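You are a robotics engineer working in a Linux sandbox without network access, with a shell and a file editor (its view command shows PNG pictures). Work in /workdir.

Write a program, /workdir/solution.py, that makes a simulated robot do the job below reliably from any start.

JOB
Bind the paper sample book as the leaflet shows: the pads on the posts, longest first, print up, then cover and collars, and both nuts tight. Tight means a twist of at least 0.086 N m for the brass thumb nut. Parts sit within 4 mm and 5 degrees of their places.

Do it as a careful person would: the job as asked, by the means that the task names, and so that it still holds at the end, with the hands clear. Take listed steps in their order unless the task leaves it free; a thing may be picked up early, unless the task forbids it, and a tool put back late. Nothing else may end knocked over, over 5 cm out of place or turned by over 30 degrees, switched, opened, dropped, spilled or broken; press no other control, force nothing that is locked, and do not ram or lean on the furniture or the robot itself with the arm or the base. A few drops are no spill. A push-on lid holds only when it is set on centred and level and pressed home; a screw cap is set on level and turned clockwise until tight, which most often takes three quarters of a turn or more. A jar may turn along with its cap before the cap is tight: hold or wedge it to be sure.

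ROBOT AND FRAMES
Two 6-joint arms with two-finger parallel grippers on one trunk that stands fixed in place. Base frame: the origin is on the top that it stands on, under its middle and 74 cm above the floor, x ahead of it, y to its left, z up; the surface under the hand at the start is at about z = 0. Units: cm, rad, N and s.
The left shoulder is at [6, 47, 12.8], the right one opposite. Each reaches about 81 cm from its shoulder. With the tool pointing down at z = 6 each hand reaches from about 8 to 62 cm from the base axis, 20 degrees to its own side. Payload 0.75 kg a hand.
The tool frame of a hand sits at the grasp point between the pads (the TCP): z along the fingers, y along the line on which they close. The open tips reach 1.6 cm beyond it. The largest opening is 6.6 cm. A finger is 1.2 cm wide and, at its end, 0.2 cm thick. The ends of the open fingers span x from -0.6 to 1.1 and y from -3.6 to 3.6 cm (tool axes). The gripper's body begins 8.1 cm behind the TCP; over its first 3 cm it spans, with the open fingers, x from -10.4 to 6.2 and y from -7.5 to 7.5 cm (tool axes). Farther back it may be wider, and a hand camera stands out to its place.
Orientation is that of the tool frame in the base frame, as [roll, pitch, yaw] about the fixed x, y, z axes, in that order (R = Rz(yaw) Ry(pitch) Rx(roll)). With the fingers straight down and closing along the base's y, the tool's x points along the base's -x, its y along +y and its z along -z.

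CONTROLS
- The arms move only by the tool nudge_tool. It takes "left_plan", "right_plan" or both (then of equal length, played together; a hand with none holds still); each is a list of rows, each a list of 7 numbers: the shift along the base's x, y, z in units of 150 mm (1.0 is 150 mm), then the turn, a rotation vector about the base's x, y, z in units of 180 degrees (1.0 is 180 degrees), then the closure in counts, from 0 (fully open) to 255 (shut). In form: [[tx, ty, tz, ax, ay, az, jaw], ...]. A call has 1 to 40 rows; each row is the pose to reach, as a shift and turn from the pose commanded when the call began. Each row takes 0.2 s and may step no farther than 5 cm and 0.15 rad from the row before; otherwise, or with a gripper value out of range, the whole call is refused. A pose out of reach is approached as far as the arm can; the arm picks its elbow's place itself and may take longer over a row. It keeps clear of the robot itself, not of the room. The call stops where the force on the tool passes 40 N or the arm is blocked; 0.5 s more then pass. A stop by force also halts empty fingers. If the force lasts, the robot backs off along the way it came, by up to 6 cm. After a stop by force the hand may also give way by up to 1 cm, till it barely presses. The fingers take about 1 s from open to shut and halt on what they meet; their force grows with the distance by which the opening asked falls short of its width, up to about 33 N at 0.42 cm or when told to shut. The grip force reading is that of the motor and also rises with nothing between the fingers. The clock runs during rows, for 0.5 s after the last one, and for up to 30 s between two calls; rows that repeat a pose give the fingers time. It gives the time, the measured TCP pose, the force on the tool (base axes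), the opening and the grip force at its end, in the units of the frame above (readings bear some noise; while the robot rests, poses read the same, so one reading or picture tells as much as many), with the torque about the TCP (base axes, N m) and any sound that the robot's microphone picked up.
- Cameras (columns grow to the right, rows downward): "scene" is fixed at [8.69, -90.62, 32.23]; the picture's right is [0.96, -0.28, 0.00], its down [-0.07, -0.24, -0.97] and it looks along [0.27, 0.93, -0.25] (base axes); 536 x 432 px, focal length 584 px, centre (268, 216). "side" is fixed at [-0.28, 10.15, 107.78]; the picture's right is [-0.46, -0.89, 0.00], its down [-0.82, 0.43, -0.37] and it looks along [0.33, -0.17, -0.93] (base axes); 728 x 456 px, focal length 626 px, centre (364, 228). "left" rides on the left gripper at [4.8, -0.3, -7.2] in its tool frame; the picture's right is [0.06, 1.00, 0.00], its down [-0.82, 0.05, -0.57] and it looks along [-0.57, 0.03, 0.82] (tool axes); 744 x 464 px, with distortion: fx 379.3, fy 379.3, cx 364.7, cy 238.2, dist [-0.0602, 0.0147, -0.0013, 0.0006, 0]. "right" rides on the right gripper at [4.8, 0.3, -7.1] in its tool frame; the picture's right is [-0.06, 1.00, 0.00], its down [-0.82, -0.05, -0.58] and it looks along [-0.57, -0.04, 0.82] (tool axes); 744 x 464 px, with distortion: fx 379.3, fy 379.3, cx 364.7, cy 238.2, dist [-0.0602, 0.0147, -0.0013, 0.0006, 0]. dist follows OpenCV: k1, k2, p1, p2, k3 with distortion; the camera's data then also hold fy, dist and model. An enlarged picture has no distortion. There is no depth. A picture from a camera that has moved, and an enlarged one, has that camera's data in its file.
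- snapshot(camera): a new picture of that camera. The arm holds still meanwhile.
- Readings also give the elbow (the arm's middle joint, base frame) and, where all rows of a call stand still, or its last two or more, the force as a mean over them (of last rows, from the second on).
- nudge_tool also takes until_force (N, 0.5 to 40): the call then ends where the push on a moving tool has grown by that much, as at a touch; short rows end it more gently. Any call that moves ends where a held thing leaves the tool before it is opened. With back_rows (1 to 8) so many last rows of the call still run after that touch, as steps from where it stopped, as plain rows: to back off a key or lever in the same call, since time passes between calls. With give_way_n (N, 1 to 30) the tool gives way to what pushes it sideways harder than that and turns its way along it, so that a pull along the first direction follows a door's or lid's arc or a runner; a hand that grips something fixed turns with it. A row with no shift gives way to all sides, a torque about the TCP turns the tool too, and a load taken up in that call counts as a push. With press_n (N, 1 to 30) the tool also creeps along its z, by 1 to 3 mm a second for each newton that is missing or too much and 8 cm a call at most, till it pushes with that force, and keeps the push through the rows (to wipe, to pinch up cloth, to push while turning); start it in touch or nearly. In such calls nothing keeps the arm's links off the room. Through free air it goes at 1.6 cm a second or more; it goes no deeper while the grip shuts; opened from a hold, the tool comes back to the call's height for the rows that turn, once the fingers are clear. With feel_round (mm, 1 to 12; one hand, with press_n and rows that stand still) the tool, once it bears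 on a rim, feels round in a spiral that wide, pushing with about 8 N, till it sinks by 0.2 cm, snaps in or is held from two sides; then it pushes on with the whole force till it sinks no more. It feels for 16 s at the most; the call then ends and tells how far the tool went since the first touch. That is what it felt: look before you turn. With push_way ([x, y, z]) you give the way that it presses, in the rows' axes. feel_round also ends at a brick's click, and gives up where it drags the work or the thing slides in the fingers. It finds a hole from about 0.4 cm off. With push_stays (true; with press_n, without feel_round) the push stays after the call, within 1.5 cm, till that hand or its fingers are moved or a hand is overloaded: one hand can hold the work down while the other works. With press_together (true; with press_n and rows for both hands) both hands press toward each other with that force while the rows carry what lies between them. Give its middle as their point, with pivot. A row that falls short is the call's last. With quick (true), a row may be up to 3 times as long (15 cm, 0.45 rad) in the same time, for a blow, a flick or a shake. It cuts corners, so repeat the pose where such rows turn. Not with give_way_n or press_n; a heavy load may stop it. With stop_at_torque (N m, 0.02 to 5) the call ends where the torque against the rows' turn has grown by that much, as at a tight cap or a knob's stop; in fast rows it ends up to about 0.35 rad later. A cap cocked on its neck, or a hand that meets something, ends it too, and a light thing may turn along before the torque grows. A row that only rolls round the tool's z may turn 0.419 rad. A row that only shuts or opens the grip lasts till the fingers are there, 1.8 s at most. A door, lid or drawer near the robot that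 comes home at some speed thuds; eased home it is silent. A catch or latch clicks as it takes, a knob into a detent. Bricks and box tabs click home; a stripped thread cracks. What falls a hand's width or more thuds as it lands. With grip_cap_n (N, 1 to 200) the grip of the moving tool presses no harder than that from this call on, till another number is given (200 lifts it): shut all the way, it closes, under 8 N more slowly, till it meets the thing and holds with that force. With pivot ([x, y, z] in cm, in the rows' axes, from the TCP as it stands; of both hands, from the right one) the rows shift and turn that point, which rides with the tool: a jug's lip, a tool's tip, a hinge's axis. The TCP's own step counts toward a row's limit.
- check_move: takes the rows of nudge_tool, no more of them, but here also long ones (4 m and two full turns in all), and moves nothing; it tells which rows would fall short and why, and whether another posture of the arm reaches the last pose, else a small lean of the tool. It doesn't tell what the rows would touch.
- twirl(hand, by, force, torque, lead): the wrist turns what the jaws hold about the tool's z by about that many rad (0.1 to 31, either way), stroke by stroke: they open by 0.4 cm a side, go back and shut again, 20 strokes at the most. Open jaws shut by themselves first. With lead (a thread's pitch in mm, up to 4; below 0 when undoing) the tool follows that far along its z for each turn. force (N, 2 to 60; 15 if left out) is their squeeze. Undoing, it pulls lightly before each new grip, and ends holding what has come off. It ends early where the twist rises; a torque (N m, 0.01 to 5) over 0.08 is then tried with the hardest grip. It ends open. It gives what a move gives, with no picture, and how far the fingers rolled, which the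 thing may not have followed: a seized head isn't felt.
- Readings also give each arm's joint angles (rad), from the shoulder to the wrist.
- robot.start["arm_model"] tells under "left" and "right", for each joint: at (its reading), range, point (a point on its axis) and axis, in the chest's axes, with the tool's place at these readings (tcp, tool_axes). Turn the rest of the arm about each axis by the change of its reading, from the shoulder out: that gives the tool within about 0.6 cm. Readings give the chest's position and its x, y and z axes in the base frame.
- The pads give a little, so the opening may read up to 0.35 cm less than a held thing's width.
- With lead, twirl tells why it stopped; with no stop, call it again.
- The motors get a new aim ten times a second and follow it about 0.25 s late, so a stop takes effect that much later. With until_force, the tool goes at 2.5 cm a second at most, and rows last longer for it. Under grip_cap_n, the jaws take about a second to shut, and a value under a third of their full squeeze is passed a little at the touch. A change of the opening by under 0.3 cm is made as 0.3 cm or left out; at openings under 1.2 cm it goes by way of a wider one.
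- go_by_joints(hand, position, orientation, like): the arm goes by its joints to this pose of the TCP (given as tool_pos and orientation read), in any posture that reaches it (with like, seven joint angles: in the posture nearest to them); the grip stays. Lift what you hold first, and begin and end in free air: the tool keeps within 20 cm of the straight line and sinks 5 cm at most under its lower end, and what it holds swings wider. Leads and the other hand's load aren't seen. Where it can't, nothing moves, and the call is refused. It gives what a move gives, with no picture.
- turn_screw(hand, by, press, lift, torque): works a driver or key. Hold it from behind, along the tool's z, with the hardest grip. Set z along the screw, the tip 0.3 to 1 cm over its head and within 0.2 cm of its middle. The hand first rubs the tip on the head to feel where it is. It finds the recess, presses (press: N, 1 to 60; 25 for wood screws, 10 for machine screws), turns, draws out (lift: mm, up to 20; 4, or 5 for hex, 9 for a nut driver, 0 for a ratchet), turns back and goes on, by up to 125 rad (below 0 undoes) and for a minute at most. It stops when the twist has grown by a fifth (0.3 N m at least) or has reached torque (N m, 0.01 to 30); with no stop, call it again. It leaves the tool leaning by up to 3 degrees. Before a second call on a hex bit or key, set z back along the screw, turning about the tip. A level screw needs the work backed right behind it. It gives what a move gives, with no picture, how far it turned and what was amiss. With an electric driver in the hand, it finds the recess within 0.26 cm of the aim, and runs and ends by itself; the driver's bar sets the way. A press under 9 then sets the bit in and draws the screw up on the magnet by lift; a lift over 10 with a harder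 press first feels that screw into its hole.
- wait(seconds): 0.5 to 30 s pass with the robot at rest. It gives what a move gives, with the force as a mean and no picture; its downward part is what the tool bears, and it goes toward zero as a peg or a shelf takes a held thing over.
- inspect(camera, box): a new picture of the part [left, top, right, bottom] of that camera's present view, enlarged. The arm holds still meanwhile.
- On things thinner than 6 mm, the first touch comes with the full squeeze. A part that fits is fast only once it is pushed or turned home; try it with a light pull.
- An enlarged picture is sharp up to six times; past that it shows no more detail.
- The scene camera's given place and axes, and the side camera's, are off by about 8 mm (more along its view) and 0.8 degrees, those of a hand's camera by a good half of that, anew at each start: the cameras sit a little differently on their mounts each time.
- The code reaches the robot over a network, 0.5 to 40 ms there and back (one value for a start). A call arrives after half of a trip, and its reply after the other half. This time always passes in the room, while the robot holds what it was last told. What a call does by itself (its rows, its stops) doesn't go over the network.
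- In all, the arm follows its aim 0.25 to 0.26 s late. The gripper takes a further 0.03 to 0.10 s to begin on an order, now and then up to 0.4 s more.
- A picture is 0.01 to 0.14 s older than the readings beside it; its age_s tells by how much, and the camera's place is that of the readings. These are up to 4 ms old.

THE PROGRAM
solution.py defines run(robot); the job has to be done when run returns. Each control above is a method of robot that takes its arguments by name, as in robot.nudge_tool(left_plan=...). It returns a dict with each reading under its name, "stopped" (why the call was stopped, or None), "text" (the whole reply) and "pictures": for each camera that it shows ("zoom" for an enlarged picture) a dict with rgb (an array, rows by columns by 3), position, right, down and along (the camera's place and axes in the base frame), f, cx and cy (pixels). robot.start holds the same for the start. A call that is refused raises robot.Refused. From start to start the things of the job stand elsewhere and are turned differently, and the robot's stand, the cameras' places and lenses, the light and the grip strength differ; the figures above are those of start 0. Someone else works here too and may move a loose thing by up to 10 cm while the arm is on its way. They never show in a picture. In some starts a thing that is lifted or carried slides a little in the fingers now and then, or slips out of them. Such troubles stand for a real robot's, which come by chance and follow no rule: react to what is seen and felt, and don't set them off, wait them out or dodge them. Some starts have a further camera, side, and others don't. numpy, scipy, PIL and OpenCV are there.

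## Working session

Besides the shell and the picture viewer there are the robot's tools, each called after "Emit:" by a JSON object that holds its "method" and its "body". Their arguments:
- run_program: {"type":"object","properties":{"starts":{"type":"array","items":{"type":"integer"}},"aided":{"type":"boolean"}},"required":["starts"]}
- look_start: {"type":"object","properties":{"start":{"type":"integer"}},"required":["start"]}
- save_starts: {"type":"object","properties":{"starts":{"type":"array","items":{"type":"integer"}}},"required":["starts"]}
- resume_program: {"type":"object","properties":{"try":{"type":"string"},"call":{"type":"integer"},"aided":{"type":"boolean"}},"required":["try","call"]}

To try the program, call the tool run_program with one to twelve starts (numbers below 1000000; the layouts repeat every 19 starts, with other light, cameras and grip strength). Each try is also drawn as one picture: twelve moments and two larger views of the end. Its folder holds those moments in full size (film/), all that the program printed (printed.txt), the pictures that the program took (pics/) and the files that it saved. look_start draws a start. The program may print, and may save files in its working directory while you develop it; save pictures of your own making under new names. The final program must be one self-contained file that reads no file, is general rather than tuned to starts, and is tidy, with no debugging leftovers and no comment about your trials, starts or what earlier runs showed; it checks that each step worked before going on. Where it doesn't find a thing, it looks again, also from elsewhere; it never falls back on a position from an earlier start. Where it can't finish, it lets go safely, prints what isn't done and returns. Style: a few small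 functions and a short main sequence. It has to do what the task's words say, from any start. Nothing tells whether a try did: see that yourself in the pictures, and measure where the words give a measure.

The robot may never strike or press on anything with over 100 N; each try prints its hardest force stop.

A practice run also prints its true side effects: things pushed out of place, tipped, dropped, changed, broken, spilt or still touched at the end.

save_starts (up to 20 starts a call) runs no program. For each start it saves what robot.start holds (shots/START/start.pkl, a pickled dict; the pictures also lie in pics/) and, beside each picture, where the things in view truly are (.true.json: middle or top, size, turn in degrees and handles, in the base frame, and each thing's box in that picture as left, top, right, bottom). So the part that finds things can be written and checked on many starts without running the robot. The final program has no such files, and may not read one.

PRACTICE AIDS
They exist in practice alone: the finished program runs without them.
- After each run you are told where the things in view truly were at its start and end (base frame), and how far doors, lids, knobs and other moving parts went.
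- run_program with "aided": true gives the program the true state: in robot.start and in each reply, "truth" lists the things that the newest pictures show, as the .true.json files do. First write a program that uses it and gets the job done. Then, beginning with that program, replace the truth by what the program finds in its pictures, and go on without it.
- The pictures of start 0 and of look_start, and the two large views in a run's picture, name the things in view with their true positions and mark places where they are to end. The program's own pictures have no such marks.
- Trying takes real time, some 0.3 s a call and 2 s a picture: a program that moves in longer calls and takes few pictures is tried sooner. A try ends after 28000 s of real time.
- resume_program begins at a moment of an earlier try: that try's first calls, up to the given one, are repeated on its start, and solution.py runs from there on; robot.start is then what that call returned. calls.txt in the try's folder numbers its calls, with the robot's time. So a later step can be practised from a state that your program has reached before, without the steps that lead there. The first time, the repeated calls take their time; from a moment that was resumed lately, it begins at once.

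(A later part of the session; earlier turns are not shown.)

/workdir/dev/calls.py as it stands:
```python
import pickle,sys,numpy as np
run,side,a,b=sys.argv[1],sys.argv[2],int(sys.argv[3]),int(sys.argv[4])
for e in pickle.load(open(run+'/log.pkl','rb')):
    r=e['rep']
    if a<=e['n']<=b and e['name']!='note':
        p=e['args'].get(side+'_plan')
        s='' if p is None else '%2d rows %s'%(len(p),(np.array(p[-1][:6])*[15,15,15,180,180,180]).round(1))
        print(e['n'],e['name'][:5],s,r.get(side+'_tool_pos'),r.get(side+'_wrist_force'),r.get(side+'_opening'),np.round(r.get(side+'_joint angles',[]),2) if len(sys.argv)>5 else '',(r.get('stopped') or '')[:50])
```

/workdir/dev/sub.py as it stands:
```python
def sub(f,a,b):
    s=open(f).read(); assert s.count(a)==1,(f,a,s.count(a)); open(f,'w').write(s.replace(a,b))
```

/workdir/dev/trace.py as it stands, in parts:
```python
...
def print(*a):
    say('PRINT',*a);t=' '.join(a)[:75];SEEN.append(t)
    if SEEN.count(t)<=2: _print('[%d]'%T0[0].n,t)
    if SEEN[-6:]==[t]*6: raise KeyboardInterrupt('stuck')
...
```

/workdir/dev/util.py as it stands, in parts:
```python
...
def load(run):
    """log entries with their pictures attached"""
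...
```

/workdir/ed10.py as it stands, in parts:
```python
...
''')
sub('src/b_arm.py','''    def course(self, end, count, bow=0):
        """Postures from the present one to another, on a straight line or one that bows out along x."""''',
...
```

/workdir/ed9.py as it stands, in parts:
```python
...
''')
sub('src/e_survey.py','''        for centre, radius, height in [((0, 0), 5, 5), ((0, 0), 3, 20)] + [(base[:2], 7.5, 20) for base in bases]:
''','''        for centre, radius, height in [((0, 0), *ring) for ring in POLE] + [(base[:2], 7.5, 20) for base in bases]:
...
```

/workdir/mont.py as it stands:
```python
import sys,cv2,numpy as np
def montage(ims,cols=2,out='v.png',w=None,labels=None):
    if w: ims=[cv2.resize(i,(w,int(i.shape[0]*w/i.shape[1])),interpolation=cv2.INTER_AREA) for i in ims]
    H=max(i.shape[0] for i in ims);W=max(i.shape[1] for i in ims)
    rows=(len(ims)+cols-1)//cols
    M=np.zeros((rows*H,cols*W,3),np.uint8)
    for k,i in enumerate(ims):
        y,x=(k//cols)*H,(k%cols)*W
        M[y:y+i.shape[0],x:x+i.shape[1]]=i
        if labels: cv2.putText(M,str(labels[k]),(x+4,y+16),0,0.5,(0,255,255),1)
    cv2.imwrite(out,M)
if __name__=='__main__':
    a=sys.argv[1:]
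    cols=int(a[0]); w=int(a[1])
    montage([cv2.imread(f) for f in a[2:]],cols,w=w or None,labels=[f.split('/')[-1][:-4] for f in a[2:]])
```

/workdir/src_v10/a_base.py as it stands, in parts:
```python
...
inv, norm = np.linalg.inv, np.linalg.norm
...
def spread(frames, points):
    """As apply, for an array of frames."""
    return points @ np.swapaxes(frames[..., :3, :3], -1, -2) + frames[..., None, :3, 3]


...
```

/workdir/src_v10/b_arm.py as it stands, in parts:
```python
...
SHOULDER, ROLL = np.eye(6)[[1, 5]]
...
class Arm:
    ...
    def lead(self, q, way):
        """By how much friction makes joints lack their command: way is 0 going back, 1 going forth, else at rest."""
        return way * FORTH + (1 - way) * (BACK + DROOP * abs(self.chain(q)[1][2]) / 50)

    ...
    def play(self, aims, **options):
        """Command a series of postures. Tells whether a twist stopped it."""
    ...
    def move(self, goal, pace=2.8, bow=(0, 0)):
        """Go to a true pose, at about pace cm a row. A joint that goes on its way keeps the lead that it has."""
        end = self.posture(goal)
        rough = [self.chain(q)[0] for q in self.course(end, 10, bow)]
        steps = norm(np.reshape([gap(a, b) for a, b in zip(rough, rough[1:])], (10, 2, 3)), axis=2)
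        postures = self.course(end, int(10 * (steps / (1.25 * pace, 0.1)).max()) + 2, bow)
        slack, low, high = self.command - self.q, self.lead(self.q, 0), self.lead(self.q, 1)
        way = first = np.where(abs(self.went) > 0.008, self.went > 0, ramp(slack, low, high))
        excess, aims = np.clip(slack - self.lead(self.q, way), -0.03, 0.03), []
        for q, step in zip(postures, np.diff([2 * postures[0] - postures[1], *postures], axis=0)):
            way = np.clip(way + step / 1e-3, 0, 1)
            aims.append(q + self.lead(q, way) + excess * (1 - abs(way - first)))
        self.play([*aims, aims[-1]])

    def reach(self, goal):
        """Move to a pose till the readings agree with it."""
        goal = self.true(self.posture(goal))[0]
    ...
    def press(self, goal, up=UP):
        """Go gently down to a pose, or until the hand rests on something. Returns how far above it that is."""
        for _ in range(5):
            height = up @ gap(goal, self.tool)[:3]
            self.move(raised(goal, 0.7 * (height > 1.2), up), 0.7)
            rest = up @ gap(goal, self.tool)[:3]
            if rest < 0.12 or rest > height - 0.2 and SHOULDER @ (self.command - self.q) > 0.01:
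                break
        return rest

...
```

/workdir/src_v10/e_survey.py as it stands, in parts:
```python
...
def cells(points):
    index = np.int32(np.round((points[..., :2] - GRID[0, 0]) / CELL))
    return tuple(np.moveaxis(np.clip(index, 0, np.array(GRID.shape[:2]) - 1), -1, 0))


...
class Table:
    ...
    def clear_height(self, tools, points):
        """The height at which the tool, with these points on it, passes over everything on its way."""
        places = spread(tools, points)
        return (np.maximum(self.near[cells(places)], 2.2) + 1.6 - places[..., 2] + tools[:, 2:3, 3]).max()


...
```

```bash
cd /workdir && python - <<'E'
import pickle,numpy as np
L=pickle.load(open('runs/045_start169/log.pkl','rb'))
for e in L:
    if e['name']=='note' or not(78<=e['n']<=114): continue
    r=e['rep']
    side='left' if 'left_plan' in e['args'] else 'right'
    p=e['args'].get(side+'_plan')
    s='' if p is None else '%2d %s'%(len(p),(np.array(p[-1][:3])*15).round(1))
    print(e['n'],e['name'][:5],side[0],s,r.get(side+'_tool_pos'),r.get(side+'_orientation'),r.get(side+'_opening'),r.get(side+'_wrist_force'),[(x['name'][:5],x['centre'],x['tilt']) for x in r['truth'] if x['name'][:5] in('back ','purpl')])
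E
R=runs/045_start169; python mont.py 3 600 $R/d0096_purplepad_fit.jpg $R/d0098_purplepad_fit.jpg $R/d0107_purplepad_held.jpg
```

```text
78 snaps r  None None None None [('purpl', [22.9, 32.1, 5.6], 1)]
79 nudge l 40 [  3.6 -29.8  -1.8] [33.08, 2.12, 5.11] [-3.136, -0.03, 0.094] 5.49 [-5.4, 9.2, -1.2] [('purpl', [39.0, 2.8, 3.9], 2), ('back ', [31.3, -10.0, 4.4], 0)]
80 nudge l  3 [ 0.1 -1.  -0. ] [33.31, 1.05, 5.1] [-3.129, -0.028, -0.009] 5.49 [-5.4, 11.4, -2.7] [('purpl', [39.3, 1.1, 3.9], 2), ('back ', [31.3, -10.0, 4.4], 0)]
81 nudge l  4 [-0.1  0.2 -2.1] [33.21, 1.03, 3.45] [3.141, -0.031, -0.016] 5.49 [0.8, -1.5, 2.6] [('purpl', [39.2, 1.0, 2.3], 2), ('back ', [31.3, -10.0, 4.4], 0)]
82 nudge l  4 [ 0.3 -0.  -0.3] [33.25, 1.15, 2.77] [-3.131, -0.026, -0.014] 5.49 [-2.5, 2.4, 1.4] [('purpl', [39.3, 1.2, 1.5], 2), ('back ', [31.3, -10.0, 4.4], 0)]
83 nudge l  5 [-0.4  0.1 -1.1] [33.25, 1.12, 1.95] [-3.129, -0.025, -0.014] 5.49 [0.3, 0.5, 1.9] [('purpl', [39.2, 1.2, 0.7], 2), ('back ', [31.3, -10.0, 4.4], 0)]
84 nudge l  4 [-0.  -0.  -0.6] [33.26, 1.11, 1.54] [-3.133, -0.031, -0.016] 5.49 [0.2, 0.1, 7.2] [('purpl', [39.3, 1.1, 0.5], 1), ('back ', [31.3, -10.0, 4.4], 0)]
85 nudge l  4 [ 0.2  0.2 -0.6] [33.25, 1.12, 1.56] [-3.14, -0.031, -0.016] 5.49 [0.4, -1.8, 14.2] [('purpl', [39.3, 1.1, 0.5], 1), ('back ', [31.3, -10.0, 4.4], 0)]
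86 nudge l  4 [-0.1 -0.3  0.3] [33.26, 1.11, 1.55] [-3.136, -0.03, -0.015] 5.49 [-5.7, 10.4, 6.9] [('purpl', [39.3, 1.1, 0.5], 1), ('back ', [31.3, -10.0, 4.4], 0)]
87 nudge l  4 [ 0.  -0.2 -0.2] [33.3, 1.05, 1.58] [-3.135, -0.03, -0.012] 5.49 [-6.4, 12.8, 10.1] [('purpl', [39.3, 1.1, 0.5], 1), ('back ', [31.3, -10.0, 4.4], 0)]
88 nudge l  6 [0.2 0.1 1.4] [33.22, 0.83, 1.6] [3.142, -0.028, -0.014] 6.58 [-0.1, 0.6, 0.4] [('purpl', [39.3, 1.0, 0.3], 0), ('back ', [31.3, -10.0, 4.4], 0)]
89 nudge l  6 [ 0.2 -0.3  4.8] [33.26, 0.94, 4.4] [-3.133, -0.03, -0.014] 6.58 [-0.1, 0.7, -5.0] [('purpl', [39.3, 1.0, 0.3], 0), ('back ', [31.3, -10.0, 4.4], 0)]
90 nudge l  7 [-0.3  0.4  8.5] [33.3, 0.89, 12.91] [-3.135, -0.031, -0.014] 6.58 [-1.0, 0.6, -3.5] [('purpl', [39.3, 1.0, 0.3], 0), ('back ', [31.3, -10.0, 4.4], 0)]
91 nudge l 40 [-6.3 37.6  8.7] [27.38, 38.24, 24.25] [3.123, 0.003, 2.976] 6.58 [4.9, -2.7, 2.1] [('purpl', [39.3, 1.0, 0.3], 0)]
92 nudge l  4 [-0.3  1.9  0.6] [27.08, 40.19, 24.79] [3.124, 0.01, 3.134] 6.58 [4.8, -2.9, 2.5] [('purpl', [39.3, 1.0, 0.3], 0)]
93 nudge r 40 [  5.9  39.1 -13.5] [32.6, -0.9, 11.13] [-3.122, 0.026, -0.236] 6.58 [-6.0, -12.3, -3.0] [('purpl', [39.3, 1.0, 0.3], 0), ('back ', [31.3, -10.0, 4.4], 0)]
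94 nudge r  4 [ 0.3  2.  -0.7] [33.0, 1.19, 10.41] [-3.122, 0.026, -0.08] 6.58 [-7.0, -13.5, -3.5] [('purpl', [39.3, 1.0, 0.3], 0), ('back ', [31.3, -10.0, 4.4], 0)]
95 nudge r  6 [ 0.2 -0.2  0.4] [33.04, 1.24, 10.45] [-3.121, 0.024, -0.079] 6.58 [0.1, -0.2, 0.7] [('purpl', [39.3, 1.0, 0.3], 0), ('back ', [31.3, -10.0, 4.4], 0)]
96 snaps r  None None None None [('purpl', [39.3, 1.0, 0.3], 0), ('back ', [31.3, -10.0, 4.4], 0)]
97 nudge r  7 [-0.3  0.  -7.8] [32.91, 1.33, 3.57] [-3.124, 0.009, -0.079] 6.58 [1.7, 2.6, 3.7] [('purpl', [39.3, 1.0, 0.3], 0), ('back ', [31.3, -10.0, 4.4], 0)]
98 snaps r  None None None None [('purpl', [39.3, 1.0, 0.3], 0), ('back ', [31.3, -10.0, 4.4], 0)]
99 nudge r  4 [0.3 0.1 1.9] [32.85, 1.26, 3.32] [-3.124, 0.01, -0.079] 6.58 [6.4, 11.1, 0.0] [('purpl', [39.3, 1.0, 0.3], 0), ('back ', [31.3, -10.0, 4.4], 0)]
100 nudge r  5 [-0.2 -0.3 -3.6] [32.79, 1.23, 1.81] [-3.124, 0.021, -0.075] 6.55 [2.2, 3.6, 10.8] [('purpl', [39.3, 1.0, 0.3], 0), ('back ', [31.3, -10.0, 4.4], 0)]
101 nudge r  4 [0.1 0.5 1.9] [32.8, 1.21, 1.81] [-3.118, 0.012, -0.072] 6.55 [5.8, 9.8, 3.5] [('purpl', [39.3, 1.0, 0.3], 0), ('back ', [31.3, -10.0, 4.4], 0)]
102 nudge r  4 [-0.1 -0.  -1.9] [32.81, 1.25, 1.8] [-3.117, 0.012, -0.078] 6.6 [-5.6, -12.6, 3.1] [('purpl', [39.3, 1.0, 0.3], 0), ('back ', [31.3, -10.0, 4.4], 0)]
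103 nudge r  4 [ 0.   0.  -0.1] [32.82, 1.28, 1.8] [-3.119, 0.012, -0.077] 6.55 [-6.3, -14.9, 5.2] [('purpl', [39.3, 1.0, 0.3], 0), ('back ', [31.3, -10.0, 4.4], 0)]
104 nudge r  4 [ 0.1 -0.1 -0.1] [32.83, 1.34, 1.8] [-3.121, 0.019, -0.075] 6.55 [-7.8, -14.2, 5.3] [('purpl', [39.3, 1.0, 0.3], 0), ('back ', [31.3, -10.0, 4.4], 0)]
105 nudge r  6 [0.1 0.  1.1] [32.78, 1.46, 1.8] [-3.117, 0.017, -0.075] 5.51 [5.1, 9.5, 8.1] [('purpl', [39.3, 1.3, 0.3], 0), ('back ', [31.3, -10.0, 4.4], 0)]
106 nudge r  6 [0.1 0.2 5.9] [32.74, 1.37, 5.43] [-3.126, 0.023, -0.074] 5.51 [-0.5, -1.4, -5.9] [('purpl', [39.3, 1.2, 3.9], 0), ('back ', [31.3, -10.0, 4.4], 0)]
107 snaps r  None None None None [('purpl', [39.3, 1.2, 3.9], 0), ('back ', [31.3, -10.0, 4.4], 0)]
108 nudge r  6 [-0.2 -0.3  3.7] [32.71, 1.28, 11.67] [-3.128, 0.023, -0.066] 5.51 [-8.3, -13.4, -4.5] [('purpl', [39.3, 1.1, 10.1], 1), ('back ', [31.3, -10.0, 4.4], 0)]
109 nudge r 40 [  1.7 -10.8   0. ] [34.4, -9.25, 10.45] [3.138, -0.033, -3.053] 5.49 [6.0, 9.9, -0.2] [('purpl', [28.3, -10.6, 8.7], 3), ('back ', [31.3, -10.1, 4.7], 7)]
110 nudge r  4 [ 0.1 -0.6  0. ] [34.48, -9.77, 10.45] [-3.136, -0.035, 3.075] 5.49 [7.0, 10.1, 0.7] [('purpl', [28.3, -10.1, 8.7], 3), ('back ', [31.3, -10.1, 4.7], 7)]
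111 nudge r  4 [ 0.  -0.1  0.8] [34.64, -9.87, 11.31] [3.115, -0.017, 3.065] 5.49 [6.1, 7.3, -0.5] [('purpl', [28.5, -10.1, 9.4], 4), ('back ', [31.3, -10.1, 4.7], 7)]
112 inspe r  None None None None [('purpl', [28.5, -10.1, 9.4], 4), ('back ', [31.3, -10.1, 4.7], 7)]
113 nudge r  4 [ 0.5  1.7 -1.6] [34.9, -8.35, 11.09] [3.126, -0.084, 3.061] 5.49 [-7.5, -8.4, -2.4] [('purpl', [28.6, -8.6, 9.6], 0), ('back ', [31.3, -10.1, 4.7], 7)]
114 inspe r  None None None None [('purpl', [28.6, -8.6, 9.6], 0), ('back ', [31.3, -10.1, 4.7], 7)]
```

View /workdir/v.png

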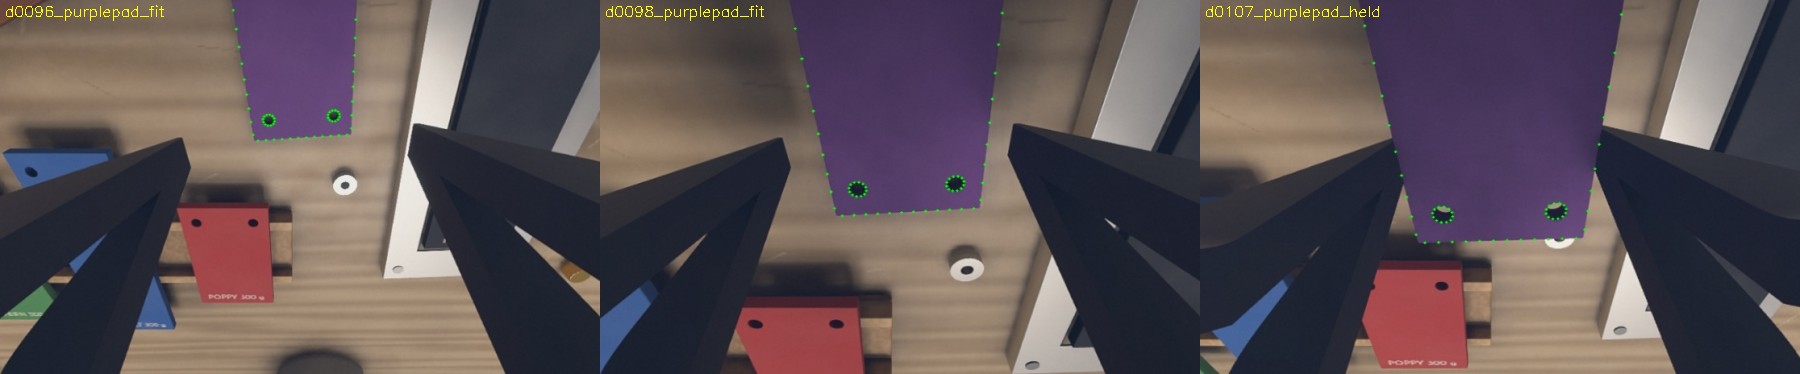

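```bash
cd /workdir && python dev/calls.py runs/045_start169 right 105 111 j; cat > an81.py <<'E'
import glob,numpy as np
M=np.vstack([np.load(f) for f in glob.glob('runs/04[035]*/moves.npy')])
print(M.shape)
dz=M[:,3];dq=M[:,8:14];long=abs(dq).max(1)>0.4
print('long',long.sum(),np.percentile(dz[long],[0,0.1,1,5,50,95]).round(2))
print('short',np.percentile(dz[~long&(M[:,7]>6)],[0,0.1,1,5,50,95]).round(2))
tilt=np.degrees(np.hypot(M[:,4],M[:,5]))
print('tilt',np.percentile(tilt[long],[50,95,99,99.9]).round(2))
i=np.argsort(np.where(long,dz,9))[:15]
np.set_printoptions(linewidth=200,suppress=True)
print(np.c_[M[i,0],dz[i],M[i,7],dq[i].round(2),(M[i,14:20]*1e3).round()[:,1:3],M[i,20:23].round(1)].round(2))
E
python an81.py
```

```text
105 nudge  6 rows [ 0.1  0.   1.1  0.7 -0.4  0. ] [32.78, 1.46, 1.8] [5.1, 9.5, 8.1] 5.51 [ 1.06  0.82  0.    1.    0.03  1.31 -2.02] 
106 nudge  6 rows [ 0.1  0.2  5.9  1.9 -1.   0.2] [32.74, 1.37, 5.43] [-0.5, -1.4, -5.9] 5.51 [ 1.06  0.79  0.    0.92  0.03  1.42 -2.02] 
107 snaps  None None None [] 
108 nudge  6 rows [-0.2 -0.3  3.7 -2.7  1.6  0.3] [32.71, 1.28, 11.67] [-8.3, -13.4, -4.5] 5.51 [ 1.06  0.77  0.    0.75  0.03  1.62 -2.02] 
109 nudge 40 rows [   1.7  -10.8    0.    -1.9    5.5 -171.5] [34.4, -9.25, 10.45] [6.0, 9.9, -0.2] 5.49 [0.92 0.45 0.   1.35 0.03 1.36 0.82] 
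110 nudge  4 rows [ 0.1 -0.6  0.  -0.1  0.3 -9. ] [34.48, -9.77, 10.45] [7.0, 10.1, 0.7] 5.49 [0.91 0.44 0.   1.36 0.03 1.36 0.96] 
111 nudge  4 rows [ 0.  -0.1  0.8  1.5 -1.2 -0.3] [34.64, -9.87, 11.31] [6.1, 7.3, -0.5] 5.49 [0.9  0.41 0.   1.39 0.03 1.34 0.97] 
(7416, 30)
long 2632 [-1.78 -1.6  -0.56 -0.33 -0.05  0.23]
short [-1.6  -1.22 -0.69 -0.32 -0.05  0.2 ]
tilt [0.26 0.81 1.28 1.91]
[[548.    -1.78  12.08  -0.27  -0.26   0.49  -0.01  -0.22   0.26 -51.     5.    49.    29.5    1.3 ]
 [606.    -1.69  12.07  -0.27  -0.24   0.47   0.    -0.19   0.24 -48.     2.    49.    29.1    1.2 ]
 [110.    -1.67  12.02   0.15  -0.33   0.61  -0.    -0.25  -2.98 -47.     3.    46.8   28.7    1.4 ]
 [635.    -1.57  12.31   0.18  -0.02   0.07   0.01  -0.01   1.24 -48.    -6.    53.5   28.9    0.8 ]
 [236.    -1.25   7.87  -0.6   -0.2    0.47   0.27  -0.22   0.49 -43.     2.    39.6   19.6    1.4 ]
 [494.    -1.12  12.16  -0.06  -0.24   0.47  -0.    -0.15  -0.04 -38.   -16.    52.4   31.7    1.2 ]
 [413.    -1.06  12.16   0.59   0.13  -0.15   0.07   0.04   0.77 -18.    -3.    45.5   28.1    1.4 ]
 [499.    -1.03  12.33  -0.74   0.96  -1.52   0.03   0.51  -0.13 -34.    21.    66.4   38.2    0.5 ]
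 [704.    -0.85  13.65   0.14   0.01   0.03  -0.34   0.13  -2.18 -33.    -3.    59.1   34.5    0.8 ]
 [220.    -0.83  25.     0.62  -1.19   1.22  -0.01   0.03  -0.95 -25.    -1.    23.1   29.5    1.9 ]
 [518.    -0.83  10.47   0.12   0.02  -0.02  -0.21   0.01  -1.44  -1.   -25.    51.8   29.1    1.  ]
 [339.    -0.79  25.     1.28  -1.23   1.24  -0.29   0.29   0.51 -24.   -14.    23.    29.8    1.9 ]
 [487.    -0.78  25.     0.7   -1.16   1.17  -0.     0.02   0.18 -26.     3.    22.9   29.8    1.9 ]
 [523.    -0.73   5.41  -0.46  -0.12   0.24  -0.01  -0.09  -0.2  -11.   -10.    55.    29.4    0.9 ]
 [ 56.    -0.73  25.     0.63  -1.19   1.22   0.    -0.    -0.94 -20.    -1.    23.2   29.7    1.9 ]]
```

```bash
cd /workdir && cat > an82.py <<'E'
import glob,pickle,numpy as np
Z=[]
for f in glob.glob('runs/04[05]*/log.pkl'):
    for e in pickle.load(open(f,'rb')):
        if e['name']!='nudge_tool': continue
        side='left' if 'left_plan' in e['args'] else 'right'
        r=e['rep'];Z.append((r[side+'_tool_pos'][2],r[side+'_wrist_force'][2]))
Z=np.array(Z)
for a,b in((0,3),(3,5),(5,9),(9,12),(12,99)):
    m=(Z[:,0]>=a)&(Z[:,0]<b);print(a,b,m.sum(),np.percentile(Z[m,1],[50,90,99,99.9,100]).round(1))
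E
python an82.py
cat > ed11.py <<'E'
import sys;sys.path.insert(0,'dev')
from sub import sub
sub('src/b_arm.py','''        self.play([*aims, aims[-1]])

    def reach''','''        self.play([*aims, aims[-1]])
        self.went *= (self.went > 0) == (way > 0.5)

    def reach''')
sub('src/b_arm.py','''A joint that goes on its way keeps the lead that it has."""''','''A joint that keeps its direction keeps its lead."""''')
sub('src/b_arm.py','''            if rest < 0.12 or rest > height - 0.2 and SHOULDER @ (self.command - self.q) > 0.01:
''','''            stuck = rest > height - 0.2 and SHOULDER @ (self.command - self.q) > 0.01
            if rest < 0.12 or stuck or up @ self.reply[self.side + "_wrist_force"] > 20:
''')
sub('src/e_survey.py','''        """The height at which the tool, with these points on it, passes over everything on its way."""
        places = spread(tools, points)
        return (np.maximum(self.near[cells(places)], 2.2) + 1.6 - places[..., 2] + tools[:, 2:3, 3]).max()''',
'''        """The height at which the tool, with these points on it, passes over everything, even if far ones droop."""
        places, margin = spread(tools, points), np.maximum(1.6, 1.2 + 0.14 * norm(points[:, :2], axis=1))
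        return (np.maximum(self.near[cells(places)], 2.2) + margin - places[..., 2] + tools[:, 2:3, 3]).max()''')
E
cat dev/sub.py; python ed11.py; diff -r src_v10 src
```

```text
0 3 850 [ 2.5 12.1 20.6 27.1 27.9]
3 5 1046 [ 2.3  3.7 14.3 22.3 28.1]
5 9 811 [-1.4  2.9  9.3 13.9 15.8]
9 12 4840 [ 0.   2.4  5.9 10.4 16. ]
12 99 1230 [-1.6  3.2  4.6  5.2  5.3]
def sub(f,a,b):
    s=open(f).read(); assert s.count(a)==1,(f,a,s.count(a)); open(f,'w').write(s.replace(a,b))
diff -r src_v10/b_arm.py src/b_arm.py
178c178
<         """Go to a true pose, at about pace cm a row. A joint that goes on its way keeps the lead that it has."""
---
>         """Go to a true pose, at about pace cm a row. A joint that keeps its direction keeps its lead."""
189a190
>         self.went *= (self.went > 0) == (way > 0.5)
205c206,207
<             if rest < 0.12 or rest > height - 0.2 and SHOULDER @ (self.command - self.q) > 0.01:
---
>             stuck = rest > height - 0.2 and SHOULDER @ (self.command - self.q) > 0.01
>             if rest < 0.12 or stuck or up @ self.reply[self.side + "_wrist_force"] > 20:
diff -r src_v10/e_survey.py src/e_survey.py
81,83c81,83
<         """The height at which the tool, with these points on it, passes over everything on its way."""
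<         places = spread(tools, points)
<         return (np.maximum(self.near[cells(places)], 2.2) + 1.6 - places[..., 2] + tools[:, 2:3, 3]).max()
---
>         """The height at which the tool, with these points on it, passes over everything, even if far ones droop."""
>         places, margin = spread(tools, points), np.maximum(1.6, 1.2 + 0.14 * norm(points[:, :2], axis=1))
>         return (np.maximum(self.near[cells(places)], 2.2) + margin - places[..., 2] + tools[:, 2:3, 3]).max()
```

```bash
cd /workdir && rm -rf src_v11 && cp -r src src_v11 && cat src/*.py > solution.py && python -c "import solution" && awk 'length>120' solution.py | wc -l; grep -c -E "open\(|pickle|truth|imwrite" solution.py
```

```text
0
0
```

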